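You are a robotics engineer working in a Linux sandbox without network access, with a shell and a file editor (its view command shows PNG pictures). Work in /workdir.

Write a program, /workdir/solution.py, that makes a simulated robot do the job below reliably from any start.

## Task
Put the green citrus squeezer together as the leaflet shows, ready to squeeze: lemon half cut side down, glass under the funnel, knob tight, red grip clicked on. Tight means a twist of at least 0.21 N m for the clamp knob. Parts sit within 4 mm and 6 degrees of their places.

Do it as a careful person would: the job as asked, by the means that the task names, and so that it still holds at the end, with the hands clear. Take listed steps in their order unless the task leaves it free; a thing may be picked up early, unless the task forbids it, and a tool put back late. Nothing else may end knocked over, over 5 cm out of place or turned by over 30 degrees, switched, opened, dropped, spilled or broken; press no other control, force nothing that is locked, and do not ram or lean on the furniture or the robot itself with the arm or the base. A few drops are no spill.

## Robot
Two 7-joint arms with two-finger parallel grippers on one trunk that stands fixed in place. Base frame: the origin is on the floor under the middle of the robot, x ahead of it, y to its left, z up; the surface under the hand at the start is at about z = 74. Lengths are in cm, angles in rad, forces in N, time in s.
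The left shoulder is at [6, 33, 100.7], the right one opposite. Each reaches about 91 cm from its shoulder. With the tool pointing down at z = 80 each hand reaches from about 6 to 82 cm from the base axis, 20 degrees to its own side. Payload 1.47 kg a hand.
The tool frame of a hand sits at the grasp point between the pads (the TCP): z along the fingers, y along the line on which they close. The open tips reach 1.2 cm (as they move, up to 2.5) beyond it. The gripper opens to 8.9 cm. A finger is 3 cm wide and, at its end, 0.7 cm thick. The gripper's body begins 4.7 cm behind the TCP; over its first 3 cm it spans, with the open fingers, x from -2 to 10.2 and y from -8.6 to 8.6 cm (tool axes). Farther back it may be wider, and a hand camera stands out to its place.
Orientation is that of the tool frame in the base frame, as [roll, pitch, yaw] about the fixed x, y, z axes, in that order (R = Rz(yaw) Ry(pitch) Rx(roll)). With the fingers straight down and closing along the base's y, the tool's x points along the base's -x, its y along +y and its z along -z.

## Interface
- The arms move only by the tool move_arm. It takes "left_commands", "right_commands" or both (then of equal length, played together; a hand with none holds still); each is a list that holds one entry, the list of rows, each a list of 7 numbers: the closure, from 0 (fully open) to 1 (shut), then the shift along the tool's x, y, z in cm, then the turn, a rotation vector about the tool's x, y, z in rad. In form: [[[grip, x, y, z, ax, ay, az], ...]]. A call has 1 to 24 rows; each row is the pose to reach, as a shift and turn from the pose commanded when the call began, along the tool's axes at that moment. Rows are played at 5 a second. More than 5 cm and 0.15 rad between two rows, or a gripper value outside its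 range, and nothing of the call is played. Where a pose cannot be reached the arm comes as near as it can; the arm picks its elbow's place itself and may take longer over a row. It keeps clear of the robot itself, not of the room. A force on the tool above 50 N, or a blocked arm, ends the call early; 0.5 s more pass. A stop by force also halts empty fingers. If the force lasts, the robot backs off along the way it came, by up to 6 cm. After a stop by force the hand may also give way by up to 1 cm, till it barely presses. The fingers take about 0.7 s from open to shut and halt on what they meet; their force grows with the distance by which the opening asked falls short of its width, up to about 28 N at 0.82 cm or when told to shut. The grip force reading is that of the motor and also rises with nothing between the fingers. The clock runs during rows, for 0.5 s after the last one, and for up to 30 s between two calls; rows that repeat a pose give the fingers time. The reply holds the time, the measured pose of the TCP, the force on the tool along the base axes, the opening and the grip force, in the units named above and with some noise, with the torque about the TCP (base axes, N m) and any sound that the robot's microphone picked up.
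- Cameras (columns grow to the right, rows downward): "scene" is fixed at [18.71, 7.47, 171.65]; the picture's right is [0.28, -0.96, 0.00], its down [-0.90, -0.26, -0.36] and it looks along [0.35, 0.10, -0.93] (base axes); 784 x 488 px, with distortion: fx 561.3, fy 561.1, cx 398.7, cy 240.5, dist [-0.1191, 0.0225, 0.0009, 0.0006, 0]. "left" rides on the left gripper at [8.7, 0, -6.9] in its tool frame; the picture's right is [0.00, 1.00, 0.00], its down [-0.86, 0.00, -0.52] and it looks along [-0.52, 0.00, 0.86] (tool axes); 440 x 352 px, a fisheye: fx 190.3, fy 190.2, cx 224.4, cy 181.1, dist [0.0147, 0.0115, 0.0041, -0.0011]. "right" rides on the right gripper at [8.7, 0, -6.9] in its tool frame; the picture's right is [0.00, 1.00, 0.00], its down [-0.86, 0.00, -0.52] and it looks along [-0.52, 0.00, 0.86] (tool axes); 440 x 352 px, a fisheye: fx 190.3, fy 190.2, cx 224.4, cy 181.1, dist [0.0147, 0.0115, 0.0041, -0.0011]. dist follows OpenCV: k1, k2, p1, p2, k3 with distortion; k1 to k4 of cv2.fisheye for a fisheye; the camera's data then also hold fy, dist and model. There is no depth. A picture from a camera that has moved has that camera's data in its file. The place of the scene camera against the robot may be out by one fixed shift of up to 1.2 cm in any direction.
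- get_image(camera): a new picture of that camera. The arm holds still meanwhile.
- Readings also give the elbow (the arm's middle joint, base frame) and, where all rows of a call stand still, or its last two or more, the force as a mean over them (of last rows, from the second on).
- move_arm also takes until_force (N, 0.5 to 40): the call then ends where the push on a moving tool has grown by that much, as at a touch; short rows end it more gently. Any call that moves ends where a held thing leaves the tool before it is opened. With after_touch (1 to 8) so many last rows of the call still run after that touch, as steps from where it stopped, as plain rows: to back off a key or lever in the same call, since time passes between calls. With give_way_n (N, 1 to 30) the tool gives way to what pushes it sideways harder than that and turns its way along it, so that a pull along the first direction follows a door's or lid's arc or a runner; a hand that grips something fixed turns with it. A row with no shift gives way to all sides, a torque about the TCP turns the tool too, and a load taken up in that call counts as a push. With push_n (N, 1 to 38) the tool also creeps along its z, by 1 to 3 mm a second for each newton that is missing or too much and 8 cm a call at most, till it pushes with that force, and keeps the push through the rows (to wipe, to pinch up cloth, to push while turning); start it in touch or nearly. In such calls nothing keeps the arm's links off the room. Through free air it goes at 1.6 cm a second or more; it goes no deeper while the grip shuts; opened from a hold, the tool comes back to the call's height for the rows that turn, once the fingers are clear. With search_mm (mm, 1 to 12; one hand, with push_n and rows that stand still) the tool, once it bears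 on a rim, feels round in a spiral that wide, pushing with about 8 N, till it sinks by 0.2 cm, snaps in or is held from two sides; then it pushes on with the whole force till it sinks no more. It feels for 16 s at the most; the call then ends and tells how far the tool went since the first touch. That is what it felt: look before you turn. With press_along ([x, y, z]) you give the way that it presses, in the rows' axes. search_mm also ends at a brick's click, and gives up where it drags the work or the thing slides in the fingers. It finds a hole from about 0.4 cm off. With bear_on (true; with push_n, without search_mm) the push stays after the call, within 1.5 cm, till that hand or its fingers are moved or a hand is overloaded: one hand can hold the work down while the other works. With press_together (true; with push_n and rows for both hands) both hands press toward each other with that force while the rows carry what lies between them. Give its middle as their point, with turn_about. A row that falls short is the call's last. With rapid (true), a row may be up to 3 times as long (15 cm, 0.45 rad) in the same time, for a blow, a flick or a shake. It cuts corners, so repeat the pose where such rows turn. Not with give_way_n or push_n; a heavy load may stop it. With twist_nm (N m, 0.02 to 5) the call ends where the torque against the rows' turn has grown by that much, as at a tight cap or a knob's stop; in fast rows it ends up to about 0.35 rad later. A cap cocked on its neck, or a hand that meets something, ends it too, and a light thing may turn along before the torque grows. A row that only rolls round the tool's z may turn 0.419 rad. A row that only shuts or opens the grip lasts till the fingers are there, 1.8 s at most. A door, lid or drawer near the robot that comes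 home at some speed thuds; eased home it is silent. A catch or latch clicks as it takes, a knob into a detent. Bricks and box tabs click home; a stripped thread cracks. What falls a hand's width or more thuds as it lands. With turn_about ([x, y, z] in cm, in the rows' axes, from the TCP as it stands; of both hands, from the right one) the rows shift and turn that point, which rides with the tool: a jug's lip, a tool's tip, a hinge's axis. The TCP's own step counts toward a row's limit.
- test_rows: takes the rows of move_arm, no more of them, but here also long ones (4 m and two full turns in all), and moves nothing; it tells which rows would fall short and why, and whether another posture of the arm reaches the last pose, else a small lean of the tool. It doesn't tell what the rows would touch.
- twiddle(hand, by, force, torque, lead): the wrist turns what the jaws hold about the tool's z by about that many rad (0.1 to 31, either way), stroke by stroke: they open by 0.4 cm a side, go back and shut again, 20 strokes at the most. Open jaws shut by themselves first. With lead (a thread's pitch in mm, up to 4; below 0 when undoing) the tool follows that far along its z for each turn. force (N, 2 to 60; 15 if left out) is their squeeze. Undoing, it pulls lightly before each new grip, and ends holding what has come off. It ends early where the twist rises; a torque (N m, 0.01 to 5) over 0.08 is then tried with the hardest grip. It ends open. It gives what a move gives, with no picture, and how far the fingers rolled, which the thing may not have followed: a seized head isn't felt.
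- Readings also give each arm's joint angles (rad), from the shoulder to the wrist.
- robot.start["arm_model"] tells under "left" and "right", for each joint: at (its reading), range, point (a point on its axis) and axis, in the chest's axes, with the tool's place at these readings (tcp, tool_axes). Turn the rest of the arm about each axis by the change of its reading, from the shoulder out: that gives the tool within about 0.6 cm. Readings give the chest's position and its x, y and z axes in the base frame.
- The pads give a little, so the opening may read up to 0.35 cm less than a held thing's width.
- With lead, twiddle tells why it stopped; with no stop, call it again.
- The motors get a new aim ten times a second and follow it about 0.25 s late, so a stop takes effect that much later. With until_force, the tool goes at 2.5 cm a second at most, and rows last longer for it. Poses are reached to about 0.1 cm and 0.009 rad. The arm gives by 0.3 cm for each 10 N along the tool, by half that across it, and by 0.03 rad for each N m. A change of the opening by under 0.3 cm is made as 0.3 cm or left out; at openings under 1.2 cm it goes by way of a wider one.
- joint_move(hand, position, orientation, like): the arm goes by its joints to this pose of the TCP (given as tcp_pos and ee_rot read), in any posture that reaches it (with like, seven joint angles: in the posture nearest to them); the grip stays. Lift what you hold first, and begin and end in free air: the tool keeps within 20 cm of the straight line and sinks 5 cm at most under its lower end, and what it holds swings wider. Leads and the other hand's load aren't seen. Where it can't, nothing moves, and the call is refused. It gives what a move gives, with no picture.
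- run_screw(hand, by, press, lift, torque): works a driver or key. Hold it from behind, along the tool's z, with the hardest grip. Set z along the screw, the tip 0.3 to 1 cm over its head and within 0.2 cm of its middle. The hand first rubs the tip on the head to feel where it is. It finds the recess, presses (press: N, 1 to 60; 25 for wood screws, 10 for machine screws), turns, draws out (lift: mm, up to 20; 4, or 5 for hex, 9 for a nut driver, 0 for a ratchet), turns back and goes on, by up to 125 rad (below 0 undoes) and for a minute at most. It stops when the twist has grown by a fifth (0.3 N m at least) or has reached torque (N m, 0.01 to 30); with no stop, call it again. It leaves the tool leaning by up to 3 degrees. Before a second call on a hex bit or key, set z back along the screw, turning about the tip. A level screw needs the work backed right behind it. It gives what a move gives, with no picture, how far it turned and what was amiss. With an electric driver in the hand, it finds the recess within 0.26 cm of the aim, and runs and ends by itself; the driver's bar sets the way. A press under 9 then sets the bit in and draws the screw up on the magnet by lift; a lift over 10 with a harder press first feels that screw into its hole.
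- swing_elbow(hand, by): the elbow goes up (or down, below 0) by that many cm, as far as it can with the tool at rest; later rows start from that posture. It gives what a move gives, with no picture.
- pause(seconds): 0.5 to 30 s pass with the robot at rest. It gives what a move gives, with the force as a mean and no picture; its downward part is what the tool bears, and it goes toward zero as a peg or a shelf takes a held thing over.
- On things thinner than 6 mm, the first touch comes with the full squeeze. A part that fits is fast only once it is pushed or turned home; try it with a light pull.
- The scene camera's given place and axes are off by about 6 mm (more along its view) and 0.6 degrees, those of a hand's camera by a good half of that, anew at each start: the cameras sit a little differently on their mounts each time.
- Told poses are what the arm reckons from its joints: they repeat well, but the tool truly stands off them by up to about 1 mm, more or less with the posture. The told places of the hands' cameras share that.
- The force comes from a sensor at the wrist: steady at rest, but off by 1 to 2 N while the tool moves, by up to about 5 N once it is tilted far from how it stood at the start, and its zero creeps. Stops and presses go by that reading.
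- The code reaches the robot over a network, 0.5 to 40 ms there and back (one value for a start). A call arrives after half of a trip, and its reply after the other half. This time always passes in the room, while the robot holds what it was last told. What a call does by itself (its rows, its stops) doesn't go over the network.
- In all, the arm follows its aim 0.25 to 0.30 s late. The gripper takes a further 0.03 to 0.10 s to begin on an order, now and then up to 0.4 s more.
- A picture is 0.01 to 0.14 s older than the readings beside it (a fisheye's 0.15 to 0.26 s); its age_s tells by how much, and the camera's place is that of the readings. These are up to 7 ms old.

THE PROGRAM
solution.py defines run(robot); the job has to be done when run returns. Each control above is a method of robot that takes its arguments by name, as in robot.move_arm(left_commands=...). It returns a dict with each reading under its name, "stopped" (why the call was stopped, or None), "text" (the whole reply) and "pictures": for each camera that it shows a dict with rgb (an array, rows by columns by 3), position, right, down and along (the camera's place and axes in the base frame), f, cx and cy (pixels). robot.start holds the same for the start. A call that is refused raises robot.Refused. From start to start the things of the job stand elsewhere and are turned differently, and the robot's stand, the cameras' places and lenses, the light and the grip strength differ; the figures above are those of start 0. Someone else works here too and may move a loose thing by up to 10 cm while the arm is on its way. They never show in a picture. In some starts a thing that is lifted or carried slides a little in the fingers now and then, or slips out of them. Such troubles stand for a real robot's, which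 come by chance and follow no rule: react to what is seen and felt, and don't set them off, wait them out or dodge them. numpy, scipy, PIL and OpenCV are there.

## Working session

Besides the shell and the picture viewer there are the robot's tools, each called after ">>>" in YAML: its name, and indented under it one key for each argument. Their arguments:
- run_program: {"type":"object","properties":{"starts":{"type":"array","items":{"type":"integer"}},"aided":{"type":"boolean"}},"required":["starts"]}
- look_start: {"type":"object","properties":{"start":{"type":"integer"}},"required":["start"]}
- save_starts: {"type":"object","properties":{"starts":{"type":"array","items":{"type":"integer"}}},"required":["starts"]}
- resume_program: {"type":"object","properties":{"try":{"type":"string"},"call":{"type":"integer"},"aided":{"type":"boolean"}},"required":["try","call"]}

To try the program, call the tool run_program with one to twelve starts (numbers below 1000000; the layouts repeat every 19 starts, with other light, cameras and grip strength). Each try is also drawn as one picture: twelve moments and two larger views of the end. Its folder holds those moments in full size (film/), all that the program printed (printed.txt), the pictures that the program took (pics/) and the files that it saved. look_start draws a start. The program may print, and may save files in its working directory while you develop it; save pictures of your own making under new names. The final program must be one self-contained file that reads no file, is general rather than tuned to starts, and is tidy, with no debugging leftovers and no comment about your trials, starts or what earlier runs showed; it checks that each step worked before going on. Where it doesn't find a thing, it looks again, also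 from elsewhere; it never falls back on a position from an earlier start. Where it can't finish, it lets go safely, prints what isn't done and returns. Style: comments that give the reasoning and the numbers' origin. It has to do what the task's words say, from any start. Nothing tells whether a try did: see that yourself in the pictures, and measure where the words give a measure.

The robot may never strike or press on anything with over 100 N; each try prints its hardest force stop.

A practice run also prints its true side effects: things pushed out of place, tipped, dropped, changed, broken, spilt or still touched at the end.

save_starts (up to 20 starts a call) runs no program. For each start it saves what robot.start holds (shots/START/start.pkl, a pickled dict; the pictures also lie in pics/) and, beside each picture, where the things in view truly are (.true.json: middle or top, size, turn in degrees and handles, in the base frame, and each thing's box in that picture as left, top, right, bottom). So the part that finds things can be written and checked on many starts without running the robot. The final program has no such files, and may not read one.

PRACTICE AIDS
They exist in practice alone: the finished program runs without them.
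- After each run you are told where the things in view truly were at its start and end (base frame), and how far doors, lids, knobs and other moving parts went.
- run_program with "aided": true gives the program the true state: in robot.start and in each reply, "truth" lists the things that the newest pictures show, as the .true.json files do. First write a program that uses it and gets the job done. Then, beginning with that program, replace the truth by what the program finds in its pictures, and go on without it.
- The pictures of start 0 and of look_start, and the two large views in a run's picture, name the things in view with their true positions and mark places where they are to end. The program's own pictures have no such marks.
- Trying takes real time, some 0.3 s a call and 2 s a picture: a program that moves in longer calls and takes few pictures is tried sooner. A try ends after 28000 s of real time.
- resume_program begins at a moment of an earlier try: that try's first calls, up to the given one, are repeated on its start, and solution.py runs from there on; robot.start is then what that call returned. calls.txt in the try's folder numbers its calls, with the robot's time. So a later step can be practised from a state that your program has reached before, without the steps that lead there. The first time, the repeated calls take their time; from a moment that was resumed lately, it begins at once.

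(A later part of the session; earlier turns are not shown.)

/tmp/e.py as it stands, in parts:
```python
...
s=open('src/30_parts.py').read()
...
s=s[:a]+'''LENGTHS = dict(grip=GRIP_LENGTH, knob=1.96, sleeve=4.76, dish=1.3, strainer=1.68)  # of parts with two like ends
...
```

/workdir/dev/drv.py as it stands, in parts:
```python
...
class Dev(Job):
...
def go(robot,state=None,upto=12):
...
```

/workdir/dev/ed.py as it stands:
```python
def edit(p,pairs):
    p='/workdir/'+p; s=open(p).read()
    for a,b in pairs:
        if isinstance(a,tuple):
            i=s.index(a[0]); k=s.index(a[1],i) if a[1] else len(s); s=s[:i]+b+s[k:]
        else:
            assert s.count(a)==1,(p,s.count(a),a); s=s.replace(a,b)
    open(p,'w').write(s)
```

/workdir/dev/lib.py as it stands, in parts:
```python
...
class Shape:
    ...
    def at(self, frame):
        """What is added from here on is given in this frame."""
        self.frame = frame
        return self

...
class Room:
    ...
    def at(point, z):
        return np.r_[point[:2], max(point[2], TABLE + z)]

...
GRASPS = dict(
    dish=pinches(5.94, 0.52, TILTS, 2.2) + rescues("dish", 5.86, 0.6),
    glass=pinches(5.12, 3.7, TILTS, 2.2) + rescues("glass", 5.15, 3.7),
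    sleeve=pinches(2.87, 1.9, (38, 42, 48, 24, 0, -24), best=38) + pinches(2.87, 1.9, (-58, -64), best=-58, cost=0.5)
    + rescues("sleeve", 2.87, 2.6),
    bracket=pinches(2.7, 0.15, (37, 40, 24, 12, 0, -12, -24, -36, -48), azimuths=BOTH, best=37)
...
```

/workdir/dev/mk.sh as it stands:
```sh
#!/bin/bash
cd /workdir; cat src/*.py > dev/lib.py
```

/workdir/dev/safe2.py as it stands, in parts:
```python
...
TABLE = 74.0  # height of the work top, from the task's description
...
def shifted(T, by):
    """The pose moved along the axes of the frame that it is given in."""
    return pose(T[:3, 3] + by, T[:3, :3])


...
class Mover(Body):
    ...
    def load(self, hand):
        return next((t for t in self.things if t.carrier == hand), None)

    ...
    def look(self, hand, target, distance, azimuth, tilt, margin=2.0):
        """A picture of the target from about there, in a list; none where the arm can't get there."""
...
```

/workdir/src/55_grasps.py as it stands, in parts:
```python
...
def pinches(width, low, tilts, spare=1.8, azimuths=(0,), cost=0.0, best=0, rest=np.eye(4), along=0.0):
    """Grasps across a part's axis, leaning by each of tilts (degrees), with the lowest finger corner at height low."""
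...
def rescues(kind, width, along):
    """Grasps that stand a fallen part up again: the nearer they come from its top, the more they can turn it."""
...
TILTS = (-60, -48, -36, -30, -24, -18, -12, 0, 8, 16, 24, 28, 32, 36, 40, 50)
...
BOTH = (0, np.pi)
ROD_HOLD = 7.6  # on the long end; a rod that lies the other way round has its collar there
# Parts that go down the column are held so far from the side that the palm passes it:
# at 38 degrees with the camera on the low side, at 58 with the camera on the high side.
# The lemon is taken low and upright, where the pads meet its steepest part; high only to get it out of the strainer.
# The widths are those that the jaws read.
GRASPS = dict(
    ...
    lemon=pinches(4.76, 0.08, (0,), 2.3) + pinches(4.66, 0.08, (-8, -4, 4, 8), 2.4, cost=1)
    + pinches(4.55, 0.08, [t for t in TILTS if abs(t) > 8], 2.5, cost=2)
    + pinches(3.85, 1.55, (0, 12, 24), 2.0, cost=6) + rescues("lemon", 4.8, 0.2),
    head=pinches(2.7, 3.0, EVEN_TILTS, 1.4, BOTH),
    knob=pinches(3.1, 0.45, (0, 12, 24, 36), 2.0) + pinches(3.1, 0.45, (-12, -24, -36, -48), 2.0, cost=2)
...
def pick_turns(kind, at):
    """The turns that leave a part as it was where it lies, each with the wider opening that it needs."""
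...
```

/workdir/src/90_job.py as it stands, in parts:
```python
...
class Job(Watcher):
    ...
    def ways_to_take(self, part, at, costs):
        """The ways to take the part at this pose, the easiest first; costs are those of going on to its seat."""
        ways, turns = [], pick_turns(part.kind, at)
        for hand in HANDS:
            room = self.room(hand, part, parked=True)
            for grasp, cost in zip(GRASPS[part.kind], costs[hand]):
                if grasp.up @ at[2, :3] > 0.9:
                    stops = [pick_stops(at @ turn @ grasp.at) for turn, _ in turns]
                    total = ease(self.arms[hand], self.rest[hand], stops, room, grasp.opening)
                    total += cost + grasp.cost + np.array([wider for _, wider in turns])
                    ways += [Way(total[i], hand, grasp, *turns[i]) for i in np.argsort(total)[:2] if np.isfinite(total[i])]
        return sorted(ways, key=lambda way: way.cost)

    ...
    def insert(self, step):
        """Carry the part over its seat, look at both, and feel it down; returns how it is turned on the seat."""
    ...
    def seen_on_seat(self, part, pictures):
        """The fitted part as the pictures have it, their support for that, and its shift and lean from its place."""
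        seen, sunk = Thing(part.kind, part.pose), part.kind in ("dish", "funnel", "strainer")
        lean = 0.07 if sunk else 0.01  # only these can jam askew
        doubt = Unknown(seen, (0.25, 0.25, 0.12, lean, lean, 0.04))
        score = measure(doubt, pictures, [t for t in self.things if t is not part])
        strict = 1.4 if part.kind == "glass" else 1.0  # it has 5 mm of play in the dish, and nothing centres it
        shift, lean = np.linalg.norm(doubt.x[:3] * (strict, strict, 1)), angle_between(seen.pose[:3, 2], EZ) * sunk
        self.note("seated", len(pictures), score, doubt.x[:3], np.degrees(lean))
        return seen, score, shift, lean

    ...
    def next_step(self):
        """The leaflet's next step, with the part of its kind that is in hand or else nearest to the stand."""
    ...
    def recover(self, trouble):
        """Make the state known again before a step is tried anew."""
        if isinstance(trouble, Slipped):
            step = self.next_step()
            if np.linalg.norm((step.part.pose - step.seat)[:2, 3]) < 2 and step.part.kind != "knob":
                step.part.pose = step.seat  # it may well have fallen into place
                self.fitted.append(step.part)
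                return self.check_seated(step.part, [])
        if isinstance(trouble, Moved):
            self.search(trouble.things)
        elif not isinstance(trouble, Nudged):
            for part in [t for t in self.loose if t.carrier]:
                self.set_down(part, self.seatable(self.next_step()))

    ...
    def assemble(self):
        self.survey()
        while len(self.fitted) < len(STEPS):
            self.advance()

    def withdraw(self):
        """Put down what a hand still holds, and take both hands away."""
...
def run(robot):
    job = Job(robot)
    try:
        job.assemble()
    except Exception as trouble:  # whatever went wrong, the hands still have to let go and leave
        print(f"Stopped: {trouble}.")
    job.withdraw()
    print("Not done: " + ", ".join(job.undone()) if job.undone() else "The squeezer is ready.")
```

```bash
cd /workdir; cat runs/060_start119/solution.py; cat dev/res.sh; grep -h "== state 6 " runs/059_start1{18,20,21,22}/notes.txt runs/057_start11{2,4}/notes.txt; grep -l "sits askew" runs/*/notes.txt | xargs grep -h "lemon sits askew" | head
```

```text
import os
os.environ['OMP_NUM_THREADS']=os.environ['OPENBLAS_NUM_THREADS']='1'
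import sys; sys.path.insert(0,'/workdir/dev')
from drv import *
def run(robot):
    keep=Dev.settle; todo=['glass','lemon']
    def settle(s,hand,goal):
        k=s.load(hand).kind
        if k in todo: todo.remove(k); goal=shifted(goal,np.array([0.25,0.25,0]))
        return keep(s,hand,goal)
    Dev.settle=settle
    go(robot,'/workdir/runs/059_start119/state_1.pkl',7)
#!/bin/bash
# res.sh RUN k upto : solution.py resumes from that state
cd /workdir; dev/mk.sh
cat > solution.py <<EOT
import os
os.environ['OMP_NUM_THREADS']=os.environ['OPENBLAS_NUM_THREADS']='1'
import sys; sys.path.insert(0,'/workdir/dev')
from drv import *
def run(robot): go(robot,'/workdir/runs/$1/state_$2.pkl',$3)
EOT
grep "== state $2 " runs/$1/notes.txt
 254 p63     602 == state 6 call 254 cpu 51
 228 p53     502 == state 6 call 228 cpu 52
 253 p62     634 == state 6 call 253 cpu 63
 220 p53     510 == state 6 call 220 cpu 46
 212 p52     470 == state 6 call 212 cpu 39
 213 p53     480 == state 6 call 213 cpu 38
```

```bash
cd /workdir; python3 - <<'E'
import sys; sys.path.insert(0,'dev')
from ed import edit
edit('src/90_job.py',[
('''strict = 1.4 if part.kind == "glass" else 1.0  # it has 5 mm of play in the dish, and nothing centres it''',
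 '''strict = 1.4 if part.kind in ("glass", "lemon") else 1.0  # these have 5 mm of play, and nothing centres them'''),
('''    job = Job(robot)
    try:
        job.assemble()
    except Exception as trouble:  # whatever went wrong, the hands still have to let go and leave
        print(f"Stopped: {trouble}.")
    job.withdraw()
''','''    job = Job(robot)
    for stage in (job.assemble, job.withdraw):
        try:
            stage()
        except Exception as trouble:  # whatever went wrong, the hands still have to let go and leave
            print(f"Stopped: {trouble}.")
'''),
])
E
grep -n "trouble" src/85_watcher.py; dev/mk.sh
mk(){ cat > solution.py <<EOT
import os
os.environ['OMP_NUM_THREADS']=os.environ['OPENBLAS_NUM_THREADS']='1'
import sys; sys.path.insert(0,'/workdir/dev')
from drv import *
def run(robot):
    keep=Dev.settle; todo=['lemon']
    def settle(s,hand,goal):
        k=s.load(hand).kind
        if k in todo: todo.remove(k); goal=shifted(goal,np.array([$2]))
        return keep(s,hand,goal)
    Dev.settle=settle
    go(robot,'/workdir/runs/$1/state_6.pkl',7)
EOT
}; declare -f mk > dev/mklemon.sh; mk 059_start120 0.35,0.25,0; cat solution.py
```

```text
65:            except Stuck as trouble:
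66:                self.note("TROUBLE", str(trouble))
import os
os.environ['OMP_NUM_THREADS']=os.environ['OPENBLAS_NUM_THREADS']='1'
import sys; sys.path.insert(0,'/workdir/dev')
from drv import *
def run(robot):
    keep=Dev.settle; todo=['lemon']
    def settle(s,hand,goal):
        k=s.load(hand).kind
        if k in todo: todo.remove(k); goal=shifted(goal,np.array([0.35,0.25,0]))
        return keep(s,hand,goal)
    Dev.settle=settle
    go(robot,'/workdir/runs/059_start120/state_6.pkl',7)
```

>>> resume_program:
  try: "059_start120"
  call: 228
  aided: true

```text
start 120: the program ran to its end; ended at 565 s after 32 calls; force stops 0; side effects: none; picture: runs/062_start120/film.png
truly, at the start (base frame, cm): squeezer stand middle [53.7, 10.1, 85.8], turned -86.0 degrees; drip dish middle [41.7, 45.8, 74.7], turned -154.0 degrees; juice glass middle [37.2, 22.9, 76.8], turned 176.0 degrees; spacer sleeve middle [48.9, 25.6, 76.4], turned -32.0 degrees; spacer sleeve middle [65.7, 17.0, 76.4], turned 166.0 degrees; funnel bracket middle [61.5, 40.0, 74.9], turned -27.0 degrees; juice funnel middle [59.2, 26.6, 76.2], turned -24.0 degrees; round strainer middle [39.4, 7.6, 74.8], turned 0.0 degrees; small lemon half middle [52.6, -11.3, 75.7], turned -15.0 degrees; squeezer head middle [53.2, -2.6, 78.1], turned 88.0 degrees; lever rod middle [61.4, -14.2, 74.7], turned 65.0 degrees; clamp knob middle [36.6, -19.7, 75.0], turned -129.0 degrees; lever grip middle [39.3, -1.1, 75.2], turned -81.0 degrees; crank knob middle [41.2, 60.5, 75.6], turned -90.0 degrees; crown nut middle [50.2, 60.5, 74.8], turned -90.0 degrees
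truly, at the end (base frame, cm): squeezer stand middle [53.7, 10.1, 85.8], turned -86.0 degrees; drip dish middle [52.3, 10.0, 76.1], turned -90.0 degrees; juice glass middle [52.3, 10.1, 78.5], turned 119.0 degrees; spacer sleeve middle [48.9, 25.6, 76.4], turned -32.0 degrees; spacer sleeve middle [58.5, 10.4, 81.2], turned 169.0 degrees; funnel bracket middle [54.1, 10.1, 84.4], turned -86.0 degrees; juice funnel middle [52.3, 10.0, 84.2], turned -49.0 degrees; round strainer middle [52.3, 9.9, 86.6], turned 17.0 degrees; small lemon half middle [52.3, 9.9, 87.7], turned -40.0 degrees; squeezer head middle [53.2, -2.6, 78.1], turned 88.0 degrees; lever rod middle [61.4, -14.2, 74.7], turned 65.0 degrees; clamp knob middle [36.6, -19.7, 75.0], turned -129.0 degrees; lever grip middle [39.3, -1.1, 75.2], turned -81.0 degrees; crank knob middle [41.2, 60.5, 75.6], turned -90.0 degrees; crown nut middle [50.2, 60.5, 74.8], turned -90.0 degrees; mill paddle middle [40.2, 71.0, 78.7], turned -90.0 degrees
['sleeve not fitted', 'head not fitted'] 565.1 cpu 3
```

```bash
cd /workdir; cut -c1-200 runs/062_start120/notes.txt
```

```text
 230 p53     513 reach lemon left 0 8 [52.71 -11.25 82.88] tilt 0.49 cost 1.36
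 231 p54     513 hover lemon 0.93 [-0.12 -0.21 -0.01 | -0.0 0.0 0.0]
 231 p54     513        true-mine [0.00 0.15 0.22] yaw -15.0 tilt 0
 231 p54     513   near grip 0.80 105.86
 231 p54     513   near head 0.62 358.82
 231 p54     513   near rod 0.48 145.93
 231 p54     513   near knob 0.64 32.64
 231 p54     513   near stand 0.57 74.99
 240 p54     526 closed lemon 4.76 10.20
 244 p56     529 hold 48.66 54.72 [0.01 -0.00 0.02 | -0.0 -2.0 0.0] [-0.02 -0.00 0.01]
 244 p56     529        true-mine [0.05 0.08 0.19] yaw -15.0 tilt 0
 246 p57     533 hold 31.58 39.63 [0.12 0.00 0.07 | -0.0 -4.0 -0.0] [0.05 0.00 0.06]
 246 p57     533        true-mine [-0.03 0.11 0.14] yaw -42.0 tilt 0
 246 p57     533 stand 0.45 0.59 234.31 [-0.02 -0.11 0.00]
 249 p57     536 lowered 1.49 [-0.30 -0.40 0.20]
 252 p58     539 seated 1 0.72 [0.03 -0.10 0.07] 0.00
 258 p60     555 seated 3 0.70 [0.08 -0.14 0.10] 0.00
 258 p60     555        true-mine [0.06 -0.06 0.18] yaw -40.0 tilt 2 | stand true-mine [-0.05 0.05 -0.30] yaw -86.0 tilt 0
 258 p60     555 == state 7 call 258 cpu 3
```

```bash
cd /workdir; cat > dev/mklemon.sh <<'E'
#!/bin/bash
cat > /workdir/solution.py <<EOT
import os
os.environ['OMP_NUM_THREADS']=os.environ['OPENBLAS_NUM_THREADS']='1'
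import sys; sys.path.insert(0,'/workdir/dev')
from drv import *
def run(robot):
    keep=Dev.settle; todo=['lemon']; look=Dev.seen_on_seat
    def settle(s,hand,goal):
        k=s.load(hand).kind
        if k in todo: todo.remove(k); goal=shifted(goal,np.array([$2]))
        return keep(s,hand,goal)
    def seen(s,part,pictures):
        a,b,c,d=look(s,part,pictures)
        return a,b,(0.5 if part.kind=='lemon' and part not in s.reseated else c),d
    Dev.settle=settle; Dev.seen_on_seat=seen
    go(robot,'/workdir/runs/$1/state_6.pkl',7)
EOT
E
chmod +x dev/mklemon.sh; dev/mklemon.sh 059_start120 0.22,0.18,0
```

```text
(no output)
```

>>> resume_program:
  try: "059_start120"
  call: 228
  aided: true

```text
start 120: the program ran to its end; ended at 1481 s after 320 calls; force stops 0; side effects: none; picture: runs/063_start120/film.png
truly, at the start (base frame, cm): squeezer stand middle [53.7, 10.1, 85.8], turned -86.0 degrees; drip dish middle [41.7, 45.8, 74.7], turned -154.0 degrees; juice glass middle [37.2, 22.9, 76.8], turned 176.0 degrees; spacer sleeve middle [48.9, 25.6, 76.4], turned -32.0 degrees; spacer sleeve middle [65.7, 17.0, 76.4], turned 166.0 degrees; funnel bracket middle [61.5, 40.0, 74.9], turned -27.0 degrees; juice funnel middle [59.2, 26.6, 76.2], turned -24.0 degrees; round strainer middle [39.4, 7.6, 74.8], turned 0.0 degrees; small lemon half middle [52.6, -11.3, 75.7], turned -15.0 degrees; squeezer head middle [53.2, -2.6, 78.1], turned 88.0 degrees; lever rod middle [61.4, -14.2, 74.7], turned 65.0 degrees; clamp knob middle [36.6, -19.7, 75.0], turned -129.0 degrees; lever grip middle [39.3, -1.1, 75.2], turned -81.0 degrees; crank knob middle [41.2, 60.5, 75.6], turned -90.0 degrees; crown nut middle [50.2, 60.5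, 74.8], turned -90.0 degrees
truly, at the end (base frame, cm): squeezer stand middle [53.7, 10.1, 85.8], turned -86.0 degrees; drip dish middle [52.3, 10.0, 76.1], turned -90.0 degrees; juice glass middle [52.3, 10.1, 78.5], turned 119.0 degrees; spacer sleeve middle [48.9, 25.6, 76.4], turned -32.0 degrees; spacer sleeve middle [58.5, 10.4, 81.2], turned 169.0 degrees; funnel bracket middle [54.1, 10.1, 84.4], turned -86.0 degrees; juice funnel middle [52.3, 10.0, 84.2], turned -49.0 degrees; round strainer middle [52.3, 10.1, 86.6], turned 19.0 degrees; small lemon half middle [52.3, 10.3, 87.7], turned -41.0 degrees; squeezer head middle [53.2, -2.6, 78.1], turned 88.0 degrees; lever rod middle [61.4, -14.2, 74.7], turned 65.0 degrees; clamp knob middle [36.6, -19.7, 75.0], turned -129.0 degrees; lever grip middle [39.3, -1.1, 75.2], turned -81.0 degrees; crank knob middle [41.2, 60.5, 75.6], turned -90.0 degrees; crown nut middle [50.2, 60.5, 74.8], turned -90.0 degrees; mill paddle middle [40.2, 71.0, 78.7], turned -90.0 degrees
258 6lemon the lemon sits askew None []
268 6lemon the lemon not where expected None []
407 6lemon the lemon is nowhere to be seen None []
464 6lemon the lemon is nowhere to be seen None []
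546 6lemon the lemon is nowhere to be seen None []
546 6lemon the lemon is nowhere to be seen None []
546 6lemon the lemon is nowhere to be seen None []
546 6lemon the lemon is nowhere to be seen None []
STUCK 6lemon 546 the lemon is nowhere to be seen
```

```bash
cd /workdir; d=$(ls -d runs/* | tail -1); echo $d; grep -v " near " $d/notes.txt | cut -c1-170
```

```text
runs/063_start120
 230 p53     513 reach lemon left 0 8 [52.72 -11.22 82.89] tilt 0.34 cost 1.36
 231 p54     513 hover lemon 0.93 [-0.12 -0.24 -0.01 | -0.0 0.0 0.0]
 231 p54     513        true-mine [-0.00 0.17 0.22] yaw -15.0 tilt 0
 240 p54     526 closed lemon 4.72 11.90
 244 p56     529 hold 43.41 51.55 [0.03 0.00 0.01 | -0.0 -2.6 0.0] [-0.01 0.00 -0.00]
 244 p56     529        true-mine [0.10 0.15 0.17] yaw -15.0 tilt 0
 246 p57     533 hold 29.35 35.07 [0.12 0.00 0.07 | -0.0 -4.1 -0.0] [0.05 0.00 0.05]
 246 p57     533        true-mine [0.07 0.11 0.17] yaw -42.0 tilt 0
 246 p57     533 stand 0.44 0.59 234.02 [-0.03 -0.13 -0.00]
 249 p57     536 lowered 1.47 [0.00 0.00 -0.40]
 252 p58     539 seated 1 0.66 [0.06 0.03 0.07] 0.00
 258 p60     555 seated 3 0.69 [0.13 0.05 0.12] 0.00
 258 p60     555        true-mine [-0.07 0.09 0.06] yaw -43.0 tilt 2 | stand true-mine [-0.05 0.05 -0.30] yaw -86.0 tilt 0
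 258 p60     555 TROUBLE the lemon sits askew None []
 260 p60     565 reach lemon left 0 8 [52.41 10.05 95.12] tilt 0.09 cost 2.67
 261 p61     565 hover lemon 0.65 [-0.01 0.09 0.02 | 0.0 -0.0 0.0]
 261 p61     565        true-mine [-0.11 0.17 0.04] yaw -43.0 tilt 2
 266 p61     574 closed lemon 6.16 27.20
 268 p61     576 TROUBLE the lemon not where expected None []
 407 p110   1031 TROUBLE the lemon is nowhere to be seen None []
 464 p131   1188 TROUBLE the lemon is nowhere to be seen None []
 546 p159   1462 TROUBLE the lemon is nowhere to be seen None []
 546 p159   1462 TROUBLE the lemon is nowhere to be seen None []
 546 p159   1462 TROUBLE the lemon is nowhere to be seen None []
 546 p159   1462 TROUBLE the lemon is nowhere to be seen None []
```

```bash
cd /workdir; grep -h "closed lemon" runs/*/notes.txt | awk '{printf "%.1f\n",$6}' | sort | uniq -c; grep -h "reach lemon" runs/*/notes.txt | awk '{print $7}' | sort -n | uniq -c; grep -l "3.85" runs/*/solution.py | head -3; export OMP_NUM_THREADS=1; python3 - <<'E'
import sys; sys.path.insert(0,'dev')
from lib import *
for i,g in enumerate(GRASPS['lemon']): print(i,g.width,round(g.cost,1),g.at[:3,3].round(2),round(np.degrees(np.arccos(-g.at[2,2]))),end=' | ') if i<21 else None
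print()
for a in np.linspace(0,1.2,13): print(round(2*2.46*np.cos(a)**.91,2),round(2.98*np.sin(a)**.71,2),end='; ')
E
```

```text
      5 4.4
     34 4.5
      4 4.6
     11 4.7
     22 4.8
      1 6.2
     29 0
      1 1
      3 2
     20 3
      2 4
      1 6
      5 7
     22 8
      1 19
      1 21
runs/032_start57/solution.py
runs/061_start124/solution.py
runs/061_start125/solution.py
0 4.76 0.0 [0.   0.   2.38] 0 | 1 4.66 1.3 [0.21 0.   2.58] 8 | 2 4.66 1.1 [0.11 0.   2.49] 4 | 3 4.66 1.1 [-0.11  0.    2.49] 4 | 4 4.66 1.3 [-0.21  0.    2.58] 8 | 5 4.55 4.0 [1.32 0.   2.59] 60 | 6 4.55 3.6 [1.13 0.   2.79] 48 | 7 4.55 3.2 [0.9  0.   2.87] 36 | 8 4.55 3.0 [0.76 0.   2.87] 30 | 9 4.55 2.8 [0.62 0.   2.83] 24 | 10 4.55 2.6 [0.47 0.   2.77] 18 | 11 4.55 2.4 [0.32 0.   2.68] 12 | 12 4.55 2.5 [-0.42  0.    2.74] 16 | 13 4.55 2.8 [-0.62  0.    2.83] 24 | 14 4.55 2.9 [-0.72  0.    2.86] 28 | 15 4.55 3.1 [-0.81  0.    2.87] 32 | 16 4.55 3.2 [-0.9   0.    2.87] 36 | 17 4.55 3.3 [-0.98  0.    2.86] 40 | 18 4.55 3.7 [-1.17  0.    2.76] 50 | 19 3.85 6.0 [0.   0.   3.95] 0 | 20 3.85 6.4 [-0.33  0.    4.22] 12 | 
4.92 0.0; 4.9 0.58; 4.83 0.95; 4.72 1.25; 4.57 1.53; 4.37 1.77; 4.13 1.99; 3.85 2.18; 3.54 2.35; 3.19 2.51; 2.81 2.64; 2.4 2.75; 1.95 2.83; 
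```

```bash
cd /workdir; grep -E -A12 "reach lemon (left|right) (19|21) " runs/*/notes.txt | grep -v " near " | cut -c1-190
```

```text
runs/035_start59/notes.txt: 245 p64     711 reach lemon right 21 8 [48.21 2.41 83.74] tilt 35.87 cost 121.57
runs/035_start59/notes.txt- 246 p65     711 hover lemon 0.62 [-0.06 0.05 0.08 | 1.1 -0.0 1.9]
runs/035_start59/notes.txt- 246 p65     711        true-mine [-0.04 0.25 -0.26] yaw 155.0 tilt 149
runs/035_start59/notes.txt- 253 p65     723 closed lemon 4.81 6.50
runs/035_start59/notes.txt- 257 p67     725 hold 59.72 70.69 [0.09 0.00 0.00 | -0.0 -3.2 -0.0] [-0.05 0.00 -0.09]
runs/035_start59/notes.txt- 257 p67     725        true-mine [-0.18 0.12 -0.19] yaw 155.0 tilt 149
runs/035_start59/notes.txt- 261 p67     774      >> move_arm {'stopped': "stopped in row 14 (right hand): the force on the tool changed by as much as was asked; the commanded pose now lies o
runs/035_start59/notes.txt: 264 p67     780 reach lemon right 19 8 [55.08 -19.47 81.16] tilt 60.22 cost 115.82
runs/035_start59/notes.txt- 265 p68     780 hover lemon 0.75 [-0.16 0.02 0.14 | 0.2 -0.0 0.3]
runs/035_start59/notes.txt- 265 p68     780        true-mine [-0.02 0.07 -0.26] yaw -50.0 tilt 149
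runs/035_start59/notes.txt- 272 p68     791 closed lemon 4.76 7.80
runs/035_start59/notes.txt- 276 p70     794 hold 75.85 82.62 [-0.25 0.00 0.16 | -0.0 1.1 0.0] [-0.21 0.00 0.20]
runs/035_start59/notes.txt- 276 p70     794        true-mine [-0.01 0.08 -0.28] yaw -50.0 tilt 149
runs/035_start59/notes.txt- 280 p70     814      >> move_arm {'stopped': "stopped in row 14 (right hand): the force on the tool changed by as much as was asked; the commanded pose now lies o
runs/035_start59/notes.txt- 286 p70     832 reach lemon left 8 8 [51.95 -14.82 83.48] tilt 8.02 cost 1.54
runs/035_start59/notes.txt- 287 p71     832 hover lemon 0.38 [0.65 0.33 -0.00 | 0.0 -0.0 -0.0]
```

```bash
cd /workdir; python3 - <<'E'
import sys; sys.path.insert(0,'dev')
from ed import edit
edit('src/90_job.py',[
('''        ways, turns = [], pick_turns(part.kind, at)
''','''        ways, turns = [], pick_turns(part.kind, at)
        cupped = part.kind == "lemon" and at[2, 3] > TABLE + 8  # its low grasps would then shut on the strainer
'''),
('''                if grasp.up @ at[2, :3] > 0.9:
''','''                if grasp.up @ at[2, :3] > 0.9 and cupped == (grasp in OVER_RIM):
'''),
('''        if isinstance(trouble, Slipped):
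            step = self.next_step()
            if np.linalg.norm((step.part.pose - step.seat)[:2, 3]) < 2 and step.part.kind != "knob":
                step.part.pose = step.seat  # it may well have fallen into place
''','''        if isinstance(trouble, Slipped) or (isinstance(trouble, Moved) and trouble.things[0] in self.reseated):
            step = self.next_step()
            if np.linalg.norm((step.part.pose - step.seat)[:2, 3]) < 2 and step.part.kind != "knob":
                step.part.pose = step.seat  # it may well have fallen into place, or never have left it
'''),
])
edit('src/55_grasps.py',[
('''ROD_HOLD = 7.6''','''OVER_RIM = pinches(4.3, 1.55, (0, 6, -6), 2.0)  # for a lemon in the strainer, whose rim is 1.43 cm over its floor
ROD_HOLD = 7.6'''),
('''# The lemon is taken low and upright, where the pads meet its steepest part; high only to get it out of the strainer.
''','''# The lemon is taken low and upright, where the pads meet its steepest part.
'''),
('''    + pinches(4.55, 0.08, [t for t in TILTS if abs(t) > 8], 2.5, cost=2)
    + pinches(3.85, 1.55, (0, 12, 24), 2.0, cost=6) + rescues("lemon", 4.8, 0.2),
''','''    + pinches(4.55, 0.08, [t for t in TILTS if abs(t) > 8], 2.5, cost=2) + OVER_RIM + rescues("lemon", 4.8, 0.2),
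'''),
])
E
dev/mk.sh; dev/mklemon.sh 059_start120 0.22,0.18,0
```

```text
(no output)
```

>>> resume_program:
  try: "059_start120"
  call: 228
  aided: true

```text
start 120: the program ran to its end; ended at 607 s after 54 calls; force stops 0; side effects: none; picture: runs/064_start120/film.png
truly, at the start (base frame, cm): squeezer stand middle [53.7, 10.1, 85.8], turned -86.0 degrees; drip dish middle [41.7, 45.8, 74.7], turned -154.0 degrees; juice glass middle [37.2, 22.9, 76.8], turned 176.0 degrees; spacer sleeve middle [48.9, 25.6, 76.4], turned -32.0 degrees; spacer sleeve middle [65.7, 17.0, 76.4], turned 166.0 degrees; funnel bracket middle [61.5, 40.0, 74.9], turned -27.0 degrees; juice funnel middle [59.2, 26.6, 76.2], turned -24.0 degrees; round strainer middle [39.4, 7.6, 74.8], turned 0.0 degrees; small lemon half middle [52.6, -11.3, 75.7], turned -15.0 degrees; squeezer head middle [53.2, -2.6, 78.1], turned 88.0 degrees; lever rod middle [61.4, -14.2, 74.7], turned 65.0 degrees; clamp knob middle [36.6, -19.7, 75.0], turned -129.0 degrees; lever grip middle [39.3, -1.1, 75.2], turned -81.0 degrees; crank knob middle [41.2, 60.5, 75.6], turned -90.0 degrees; crown nut middle [50.2, 60.5, 74.8], turned -90.0 degrees
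truly, at the end (base frame, cm): squeezer stand middle [53.7, 10.1, 85.8], turned -86.0 degrees; drip dish middle [52.3, 10.0, 76.1], turned -90.0 degrees; juice glass middle [52.3, 10.1, 78.5], turned 119.0 degrees; spacer sleeve middle [48.9, 25.6, 76.4], turned -32.0 degrees; spacer sleeve middle [58.5, 10.4, 81.2], turned 169.0 degrees; funnel bracket middle [54.1, 10.1, 84.4], turned -86.0 degrees; juice funnel middle [52.3, 10.0, 84.2], turned -49.0 degrees; round strainer middle [52.3, 9.9, 86.6], turned 17.0 degrees; small lemon half middle [52.2, 10.0, 87.7], turned -42.0 degrees; squeezer head middle [53.2, -2.6, 78.1], turned 88.0 degrees; lever rod middle [61.4, -14.2, 74.7], turned 65.0 degrees; clamp knob middle [36.6, -19.7, 75.0], turned -129.0 degrees; lever grip middle [39.3, -1.1, 75.2], turned -81.0 degrees; crank knob middle [41.2, 60.5, 75.6], turned -90.0 degrees; crown nut middle [50.2, 60.5, 74.8], turned -90.0 degrees; mill paddle middle [40.2, 71.0, 78.7], turned -90.0 degrees
258 6lemon the lemon sits askew None []
273 6lemon the lemon not where expected None []
['sleeve not fitted', 'head not fitted'] 607.0 cpu 4
```

```bash
cd /workdir; d=$(ls -d runs/* | tail -1); echo $d; grep -v " near " $d/notes.txt | sed -n '/TROUBLE/,$p' | cut -c1-150
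```

```text
runs/064_start120
 258 p60     555 TROUBLE the lemon sits askew None []
 259 p60     558 reach lemon left 20 8 [51.42 9.61 96.64] tilt 5.90 cost 0.45
 260 p61     558 hover lemon 0.76 [0.04 -0.06 0.02 | -0.0 -0.0 0.0]
 260 p61     558        true-mine [0.02 0.01 0.04] yaw -42.0 tilt 2
 271 p61     573 closed lemon 3.88 8.80
 273 p61     576 TROUBLE the lemon not where expected None []
 273 p61     576 seated 0 0.00 [0.00 0.00 0.00] 0.00
 280 p63     597 seated 2 0.75 [-0.03 0.00 0.09] 0.00
 280 p63     597        true-mine [-0.04 0.04 0.18] yaw -42.0 tilt 2 | stand true-mine [-0.05 0.05 -0.30] yaw -86.0 tilt 0
 280 p63     597 == state 7 call 280 cpu 4
```

```bash
cd /workdir; sed -i 's/OVER_RIM = pinches(4.3, 1.55/OVER_RIM = pinches(3.9, 1.55/' src/55_grasps.py; dev/mk.sh; dev/mklemon.sh 059_start120 0.22,0.18,0
```

```text
(no output)
```

>>> resume_program:
  try: "059_start120"
  call: 228
  aided: true

```text
start 120: the program ran to its end; ended at 627 s after 64 calls; force stops 0; side effects: none; picture: runs/065_start120/film.png
truly, at the start (base frame, cm): squeezer stand middle [53.7, 10.1, 85.8], turned -86.0 degrees; drip dish middle [41.7, 45.8, 74.7], turned -154.0 degrees; juice glass middle [37.2, 22.9, 76.8], turned 176.0 degrees; spacer sleeve middle [48.9, 25.6, 76.4], turned -32.0 degrees; spacer sleeve middle [65.7, 17.0, 76.4], turned 166.0 degrees; funnel bracket middle [61.5, 40.0, 74.9], turned -27.0 degrees; juice funnel middle [59.2, 26.6, 76.2], turned -24.0 degrees; round strainer middle [39.4, 7.6, 74.8], turned 0.0 degrees; small lemon half middle [52.6, -11.3, 75.7], turned -15.0 degrees; squeezer head middle [53.2, -2.6, 78.1], turned 88.0 degrees; lever rod middle [61.4, -14.2, 74.7], turned 65.0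 degrees; clamp knob middle [36.6, -19.7, 75.0], turned -129.0 degrees; lever grip middle [39.3, -1.1, 75.2], turned -81.0 degrees; crank knob middle [41.2, 60.5, 75.6], turned -90.0 degrees; crown nut middle [50.2, 60.5, 74.8], turned -90.0 degrees
truly, at the end (base frame, cm): squeezer stand middle [53.7, 10.1, 85.8], turned -86.0 degrees; drip dish middle [52.3, 10.0, 76.1], turned -90.0 degrees; juice glass middle [52.3, 10.1, 78.5], turned 119.0 degrees; spacer sleeve middle [48.9, 25.6, 76.4], turned -32.0 degrees; spacer sleeve middle [58.5, 10.4, 81.2], turned 169.0 degrees; funnel bracket middle [54.1, 10.1, 84.4], turned -86.0 degrees; juice funnel middle [52.3, 10.0, 84.2], turned -49.0 degrees; round strainer middle [52.3, 9.9, 86.6], turned 17.0 degrees; small lemon half middle [52.3, 10.1, 87.7], turned -178.0 degrees; squeezer head middle [53.2, -2.6, 78.1], turned 88.0 degrees; lever rod middle [61.4, -14.2, 74.7], turned 65.0 degrees; clamp knob middle [36.6, -19.7, 75.0], turned -129.0 degrees; lever grip middle [39.3, -1.1, 75.2], turned -81.0 degrees; crank knob middle [41.2, 60.5, 75.6], turned -90.0 degrees; crown nut middle [50.2, 60.5, 74.8], turned -90.0 degrees; mill paddle middle [40.2, 71.0, 78.7], turned -90.0 degrees
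258 6lemon the lemon sits askew None []
['sleeve not fitted', 'head not fitted'] 626.5 cpu 5
```

```bash
cd /workdir; d=$(ls -d runs/* | tail -1); echo $d; grep -v " near " $d/notes.txt | sed -n '/TROUBLE/,$p' | cut -c1-150; dev/mklemon.sh 057_start112 -0.25,0.1,0
```

```text
runs/065_start120
 258 p60     555 TROUBLE the lemon sits askew None []
 260 p60     563 reach lemon left 19 8 [52.46 10.09 96.59] tilt 0.25 cost 0.58
 261 p61     563 hover lemon 0.61 [-0.05 0.08 0.01 | -0.0 0.0 0.0]
 261 p61     563        true-mine [-0.10 0.12 0.06] yaw -43.0 tilt 2
 270 p61     577 closed lemon 3.92 11.70
 274 p63     580 hold 22.03 22.14 [0.06 0.00 0.10 | -0.0 -2.6 -0.0] [-0.05 0.01 0.09]
 274 p63     580        true-mine [-0.09 0.11 -0.00] yaw -43.0 tilt 2
 277 p64     588 hold 33.00 38.14 [0.04 0.01 0.13 | -0.1 -1.9 -0.0] [-0.04 0.01 0.12]
 277 p64     588        true-mine [0.14 0.13 0.02] yaw -178.0 tilt 3
 277 p64     588 stand 0.66 0.73 212.16 [-0.02 -0.07 0.00]
 280 p64     591 lowered 1.44 [0.20 0.10 -0.30]
 283 p65     594 seated 1 0.70 [-0.00 0.10 0.15] 0.00
 290 p67     617 seated 3 0.65 [0.07 0.08 0.09] 0.00
 290 p67     617        true-mine [0.05 0.14 0.18] yaw -178.0 tilt 2 | stand true-mine [-0.05 0.05 -0.30] yaw -86.0 tilt 0
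 290 p67     617 == state 7 call 290 cpu 4
```

>>> resume_program:
  try: "057_start112"
  call: 212
  aided: true

```text
start 112: the program ran to its end; ended at 612 s after 68 calls; force stops 0; side effects: none; picture: runs/066_start112/film.png
truly, at the start (base frame, cm): squeezer stand middle [54.9, 0.3, 85.8], turned -91.0 degrees; drip dish middle [45.2, 17.7, 74.7], turned -160.0 degrees; juice glass middle [44.5, 35.8, 76.8], turned -108.0 degrees; spacer sleeve middle [44.3, -10.2, 76.4], turned 16.0 degrees; spacer sleeve middle [35.4, 2.4, 76.4], turned -128.0 degrees; funnel bracket middle [64.7, 29.9, 74.9], turned 16.0 degrees; juice funnel middle [63.3, 13.7, 76.2], turned 37.0 degrees; round strainer middle [35.6, -32.1, 74.8], turned 101.0 degrees; small lemon half middle [64.6, -11.4, 75.7], turned 93.0 degrees; squeezer head middle [46.2, -25.1, 78.1], turned -163.0 degrees; lever rod middle [71.3, -28.1, 74.7], turned 104.0 degrees; clamp knob middle [52.2, -13.3, 75.0], turned -111.0 degrees; lever grip middle [58.4, -17.7, 75.2], turned 31.0 degrees; crank knob middle [41.2, 45.5, 75.6], turned -90.0 degrees; crown nut middle [50.2, 45.5, 74.8], turned -90.0 degrees
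truly, at the end (base frame, cm): squeezer stand middle [54.9, 0.3, 85.8], turned -91.0 degrees; drip dish middle [53.4, 0.4, 76.1], turned 124.0 degrees; juice glass middle [53.5, 0.4, 78.5], turned 158.0 degrees; spacer sleeve middle [59.6, 0.2, 81.2], turned -29.0 degrees; spacer sleeve middle [35.4, 2.4, 76.4], turned -128.0 degrees; funnel bracket middle [55.2, 0.3, 84.4], turned -91.0 degrees; juice funnel middle [53.5, 0.4, 84.2], turned 108.0 degrees; round strainer middle [53.4, 0.4, 86.6], turned -20.0 degrees; small lemon half middle [53.3, 0.4, 87.7], turned 169.0 degrees; squeezer head middle [46.2, -25.1, 78.1], turned -163.0 degrees; lever rod middle [71.3, -28.1, 74.7], turned 104.0 degrees; clamp knob middle [52.2, -13.3, 75.0], turned -111.0 degrees; lever grip middle [58.4, -17.7, 75.2], turned 31.0 degrees; mill paddle middle [40.2, 56.0, 78.7], turned -90.0 degrees; crank knob middle [41.2, 45.5, 75.6], turned -90.0 degrees; thumb nut middle [50.2, 52.0, 74.6], turned -90.0 degrees
244 6lemon the lemon sits askew None []
263 6lemon
['sleeve not fitted', 'head not fitted'] 612.2 cpu 5
```

```bash
cd /workdir; d=$(ls -d runs/* | tail -1); echo $d; grep -v " near " $d/notes.txt | sed -n '/TROUBLE/,$p' | cut -c1-150
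```

```text
runs/066_start112
 244 p59     533 TROUBLE the lemon sits askew None []
 249 p59     555 reach lemon left 20 8 [52.66 0.22 96.67] tilt 6.02 cost 0.56
 250 p60     555 hover lemon 0.77 [0.15 0.02 0.01 | 0.0 -0.0 0.0]
 250 p60     555        true-mine [0.05 -0.00 0.04] yaw -178.0 tilt 2
 259 p60     568 closed lemon 3.80 9.30
 263 p62     572 hold 16.42 49.25 [0.17 0.00 0.53 | -0.0 -4.4 -0.0] [-0.02 0.00 0.52]
 263 p62     572 SLID
 263 p62     572        true-mine [-0.06 -0.04 0.55] yaw -178.0 tilt 2
 265 p63     574 hold 50.93 52.29 [-0.02 -0.00 -0.06 | 0.0 0.9 -0.0] [0.03 -0.00 -0.06]
 265 p63     574        true-mine [0.05 0.02 0.56] yaw 167.0 tilt 2
 265 p63     574 stand 0.71 0.79 179.02 [-0.10 -0.02 -0.00]
 268 p63     577 lowered 1.43 [0.00 0.10 0.10]
 271 p64     580 seated 1 0.78 [-0.12 0.04 0.11] 0.00
 278 p66     602 seated 3 0.72 [-0.07 0.02 0.05] 0.00
 278 p66     602        true-mine [-0.12 0.02 0.18] yaw 169.0 tilt 2 | stand true-mine [-0.03 -0.06 -0.30] yaw -91.0 tilt 0
 278 p66     602 == state 7 call 278 cpu 5
```

```bash
cd /workdir; grep -H "TROUBLE" runs/*/notes.txt | sed -E 's/^runs\/([0-9]+)_start[0-9]+\/notes.txt:.*TROUBLE /\1 /; s/ (None|stopped).*//' | awk '{r=$1; $1=""; c[$0]++; last[$0]=r} END{for(k in c) print c[k], k, "(last run " last[k] ")"}' | sort -k2 | cut -c1-120; grep -h "== state [0-5] " runs/059_start12{0,2}/notes.txt
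```

```text
16  no hand gets at the dish (last run 024)
10  no hand gets at the head (last run 026)
8  no hand gets at the strainer (last run 028)
11  no way for the left hand (last run 048)
2  the bracket doesn't go home (last run 059)
1  the bracket has fallen off (last run 036)
5  the bracket not where expected (last run 059)
5  the dish not where expected (last run 059)
1  the funnel has fallen off (last run 036)
10  the funnel is nowhere to be seen (last run 036)
10  the funnel not where expected (last run 057)
11  the glass not where expected (last run 036)
1  the glass sits askew (last run 060)
7  the grip lies the other way round (last run 058)
4  the grip not where expected (last run 045)
8  the head is nowhere to be seen (last run 033)
1  the knob doesn't get tight (last run 057)
5  the knob is nowhere to be seen (last run 026)
6  the knob not where expected (last run 038)
2  the left hand can't leave the table (last run 045)
6  the lemon is nowhere to be seen (last run 063)
16  the lemon not where expected (last run 064)
4  the lemon sits askew (last run 066)
1  the right hand met something on its way (last run 025)
1  the rod doesn't go home (last run 057)
1  the sleeve has fallen off (last run 036)
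6  the sleeve not where expected (last run 056)
12  the stand is nowhere to be seen (last run 033)
9  the stand not where expected (last run 059)
6  the strainer is nowhere to be seen (last run 028)
5  the strainer not where expected (last run 051)
1  the strainer sits askew (last run 028)
  52 p16     160 == state 0 call 52 cpu 33
  76 p21     202 == state 1 call 76 cpu 35
  97 p26     242 == state 2 call 97 cpu 38
 124 p31     297 == state 3 call 124 cpu 39
 168 p39     389 == state 4 call 168 cpu 46
 188 p44     429 == state 5 call 188 cpu 49
  50 p16     151 == state 0 call 50 cpu 32
  76 p21     200 == state 1 call 76 cpu 35
  96 p26     234 == state 2 call 96 cpu 37
 119 p31     285 == state 3 call 119 cpu 38
 146 p36     347 == state 4 call 146 cpu 40
 177 p44     421 == state 5 call 177 cpu 43
```

```bash
cd /workdir; cat > dev/mkcups.sh <<'E'
#!/bin/bash
cat > /workdir/solution.py <<EOT
import os
os.environ['OMP_NUM_THREADS']=os.environ['OPENBLAS_NUM_THREADS']='1'
import sys; sys.path.insert(0,'/workdir/dev')
from drv import *
def run(robot):
    look=Dev.seen_on_seat
    def seen(s,part,pictures):
        a,b,c,d=look(s,part,pictures)
        return a,b,(0.5 if part.kind in '$4' and part not in s.reseated else c),d
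    Dev.seen_on_seat=seen
    go(robot,'/workdir/runs/$1/state_$2.pkl',$3)
EOT
E
chmod +x dev/mkcups.sh; dev/mkcups.sh 059_start122 0 6 "dish funnel strainer"
```

```text
(no output)
```

>>> resume_program:
  try: "059_start122"
  call: 50
  aided: true

```text
start 122: the program ran to its end; ended at 736 s after 272 calls; force stops 0; side effects: none; picture: runs/067_start122/film.png
truly, at the start (base frame, cm): squeezer stand middle [60.3, -0.9, 85.8], turned -93.0 degrees; drip dish middle [52.9, 32.1, 74.7], turned 157.0 degrees; juice glass middle [72.0, 23.2, 76.8], turned 59.0 degrees; spacer sleeve middle [70.6, -11.2, 76.4], turned -43.0 degrees; spacer sleeve middle [72.1, 3.8, 76.4], turned -179.0 degrees; funnel bracket middle [60.1, 15.9, 74.9], turned -99.0 degrees; juice funnel middle [43.4, 6.0, 76.2], turned -95.0 degrees; round strainer middle [45.0, -7.9, 74.8], turned -81.0 degrees; small lemon half middle [48.7, -32.1, 75.7], turned -119.0 degrees; squeezer head middle [56.7, -14.8, 78.1], turned 114.0 degrees; lever rod middle [69.8, -23.2, 74.7], turned 90.0 degrees; clamp knob middle [44.6, -22.1, 75.0], turned 53.0 degrees; lever grip middle [62.7, -25.3, 75.2], turned -106.0 degrees; crank knob middle [46.2, 45.5, 75.6], turned -90.0 degrees; crown nut middle [55.2, 45.5, 74.8], turned -90.0 degrees
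truly, at the end (base frame, cm): squeezer stand middle [60.3, -0.9, 85.8], turned -93.0 degrees; drip dish middle [58.7, -0.8, 76.1], turned 138.0 degrees; juice glass middle [58.9, -0.8, 78.5], turned -4.0 degrees; spacer sleeve middle [70.6, -11.2, 76.4], turned -43.0 degrees; spacer sleeve middle [65.0, -1.1, 81.2], turned 146.0 degrees; funnel bracket middle [60.6, -0.9, 84.4], turned -93.0 degrees; juice funnel middle [58.8, -0.8, 84.2], turned 67.0 degrees; round strainer middle [58.8, -0.8, 86.6], turned 66.0 degrees; small lemon half middle [48.7, -32.1, 75.7], turned -119.0 degrees; squeezer head middle [56.7, -14.8, 78.1], turned 114.0 degrees; lever rod middle [69.8, -23.2, 74.7], turned 90.0 degrees; clamp knob middle [44.6, -22.1, 75.0], turned 53.0 degrees; lever grip middle [62.7, -25.3, 75.2], turned -106.0 degrees; mill paddle middle [45.2, 56.0, 78.7], turned -90.0 degrees; crank knob middle [46.2, 45.5, 75.6], turned -90.0 degrees; thumb nut middle [55.2, 52.0, 74.6], turned -90.0 degrees
83 0dish the dish sits askew None []
211 4funnel the funnel sits askew None []
276 5strainer the strainer sits askew None []
['lemon not fitted', 'sleeve not fitted'] 736.4 cpu 18
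```

```bash
cd /workdir; d=$(ls -d runs/* | tail -1); echo $d; grep -E "TROUBLE|reach|closed|seated|SLID|lowered|state" $d/notes.txt | cut -c1-130
```

```text
runs/067_start122
  53 p16     164 reach dish left 7 8 [52.88 32.10 83.11] tilt 0.15 cost 0.51
  58 p17     173 closed dish 5.92 28.00
  76 p21     198 seated 1 0.73 [0.08 -0.07 0.01] 0.26
  83 p23     221 seated 3 0.71 [0.10 -0.10 0.06] 0.53
  83 p23     221 TROUBLE the dish sits askew None []
  87 p23     239 reach dish right 7 8 [58.80 -0.90 84.70] tilt 0.72 cost 0.74
  92 p24     248 closed dish 5.95 27.70
 109 p28     263 seated 1 0.67 [0.08 0.08 0.17] 0.76
 109 p28     263 == state 1 call 109 cpu 5
 112 p28     276 reach glass left 7 8 [72.08 23.22 86.47] tilt 0.39 cost 0.46
 117 p29     285 closed glass 5.09 27.80
 127 p32     299 lowered 0.03 [-0.70 0.10 0.30]
 130 p33     302 seated 1 0.62 [0.08 -0.01 -0.04] 0.00
 130 p33     302 == state 2 call 130 cpu 7
 133 p33     315 reach sleeve left 0 12 [69.51 8.07 83.99] tilt 37.87 cost 0.95
 138 p34     323 closed sleeve 2.88 27.70
 150 p37     351 lowered -0.01 [-2.70 -1.10 1.10]
 153 p38     354 seated 1 0.77 [0.08 0.03 0.08] 0.00
 153 p38     354 == state 3 call 153 cpu 8
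 157 p38     372 reach bracket right 10 14 [59.26 16.08 82.11] tilt 40.22 cost 0.93
 162 p39     380 closed bracket 2.72 28.10
 178 p42     409 lowered -0.09 [-0.20 0.80 0.10]
 181 p43     412 seated 1 0.66 [-0.03 -0.06 -0.19] 0.00
 181 p43     412 == state 4 call 181 cpu 9
 185 p43     430 reach funnel left 8 8 [44.48 6.13 86.05] tilt 8.02 cost 0.93
 190 p44     439 closed funnel 7.01 27.90
 200 p47     458 lowered -0.12 [-0.30 0.10 0.40]
 203 p48     460 seated 1 0.72 [0.03 -0.11 0.06] 1.43
 211 p50     486 seated 3 0.66 [0.06 -0.07 0.02] 1.65
 211 p50     486 TROUBLE the funnel sits askew None []
 216 p50     509 reach funnel right 8 8 [57.48 -0.98 94.18] tilt 9.31 cost 0.95
 221 p51     518 closed funnel 6.94 27.90
 230 p54     531 lowered 0.10 [0.50 -0.60 1.00]
 233 p55     534 seated 1 0.75 [0.00 -0.01 0.03] 1.53
 233 p55     534 == state 5 call 233 cpu 14
 242 p57     568 reach strainer right 8 8 [46.05 -7.96 83.37] tilt 8.19 cost 1.17
 247 p58     576 closed strainer 6.14 27.70
 268 p62     601 seated 1 0.74 [-0.19 -0.09 0.18] 1.38
 276 p64     628 seated 3 0.74 [-0.12 -0.08 0.11] 1.98
 276 p64     628 TROUBLE the strainer sits askew None []
 288 p66     672 reach strainer left 8 8 [57.52 -1.66 95.19] tilt 9.50 cost 1.20
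 293 p67     681 closed strainer 6.24 28.00
 312 p71     700 seated 1 0.74 [-0.05 -0.04 0.25] 1.19
 320 p73     726 seated 3 0.74 [-0.02 -0.03 0.22] 1.56
 320 p73     726 == state 6 call 320 cpu 18
```

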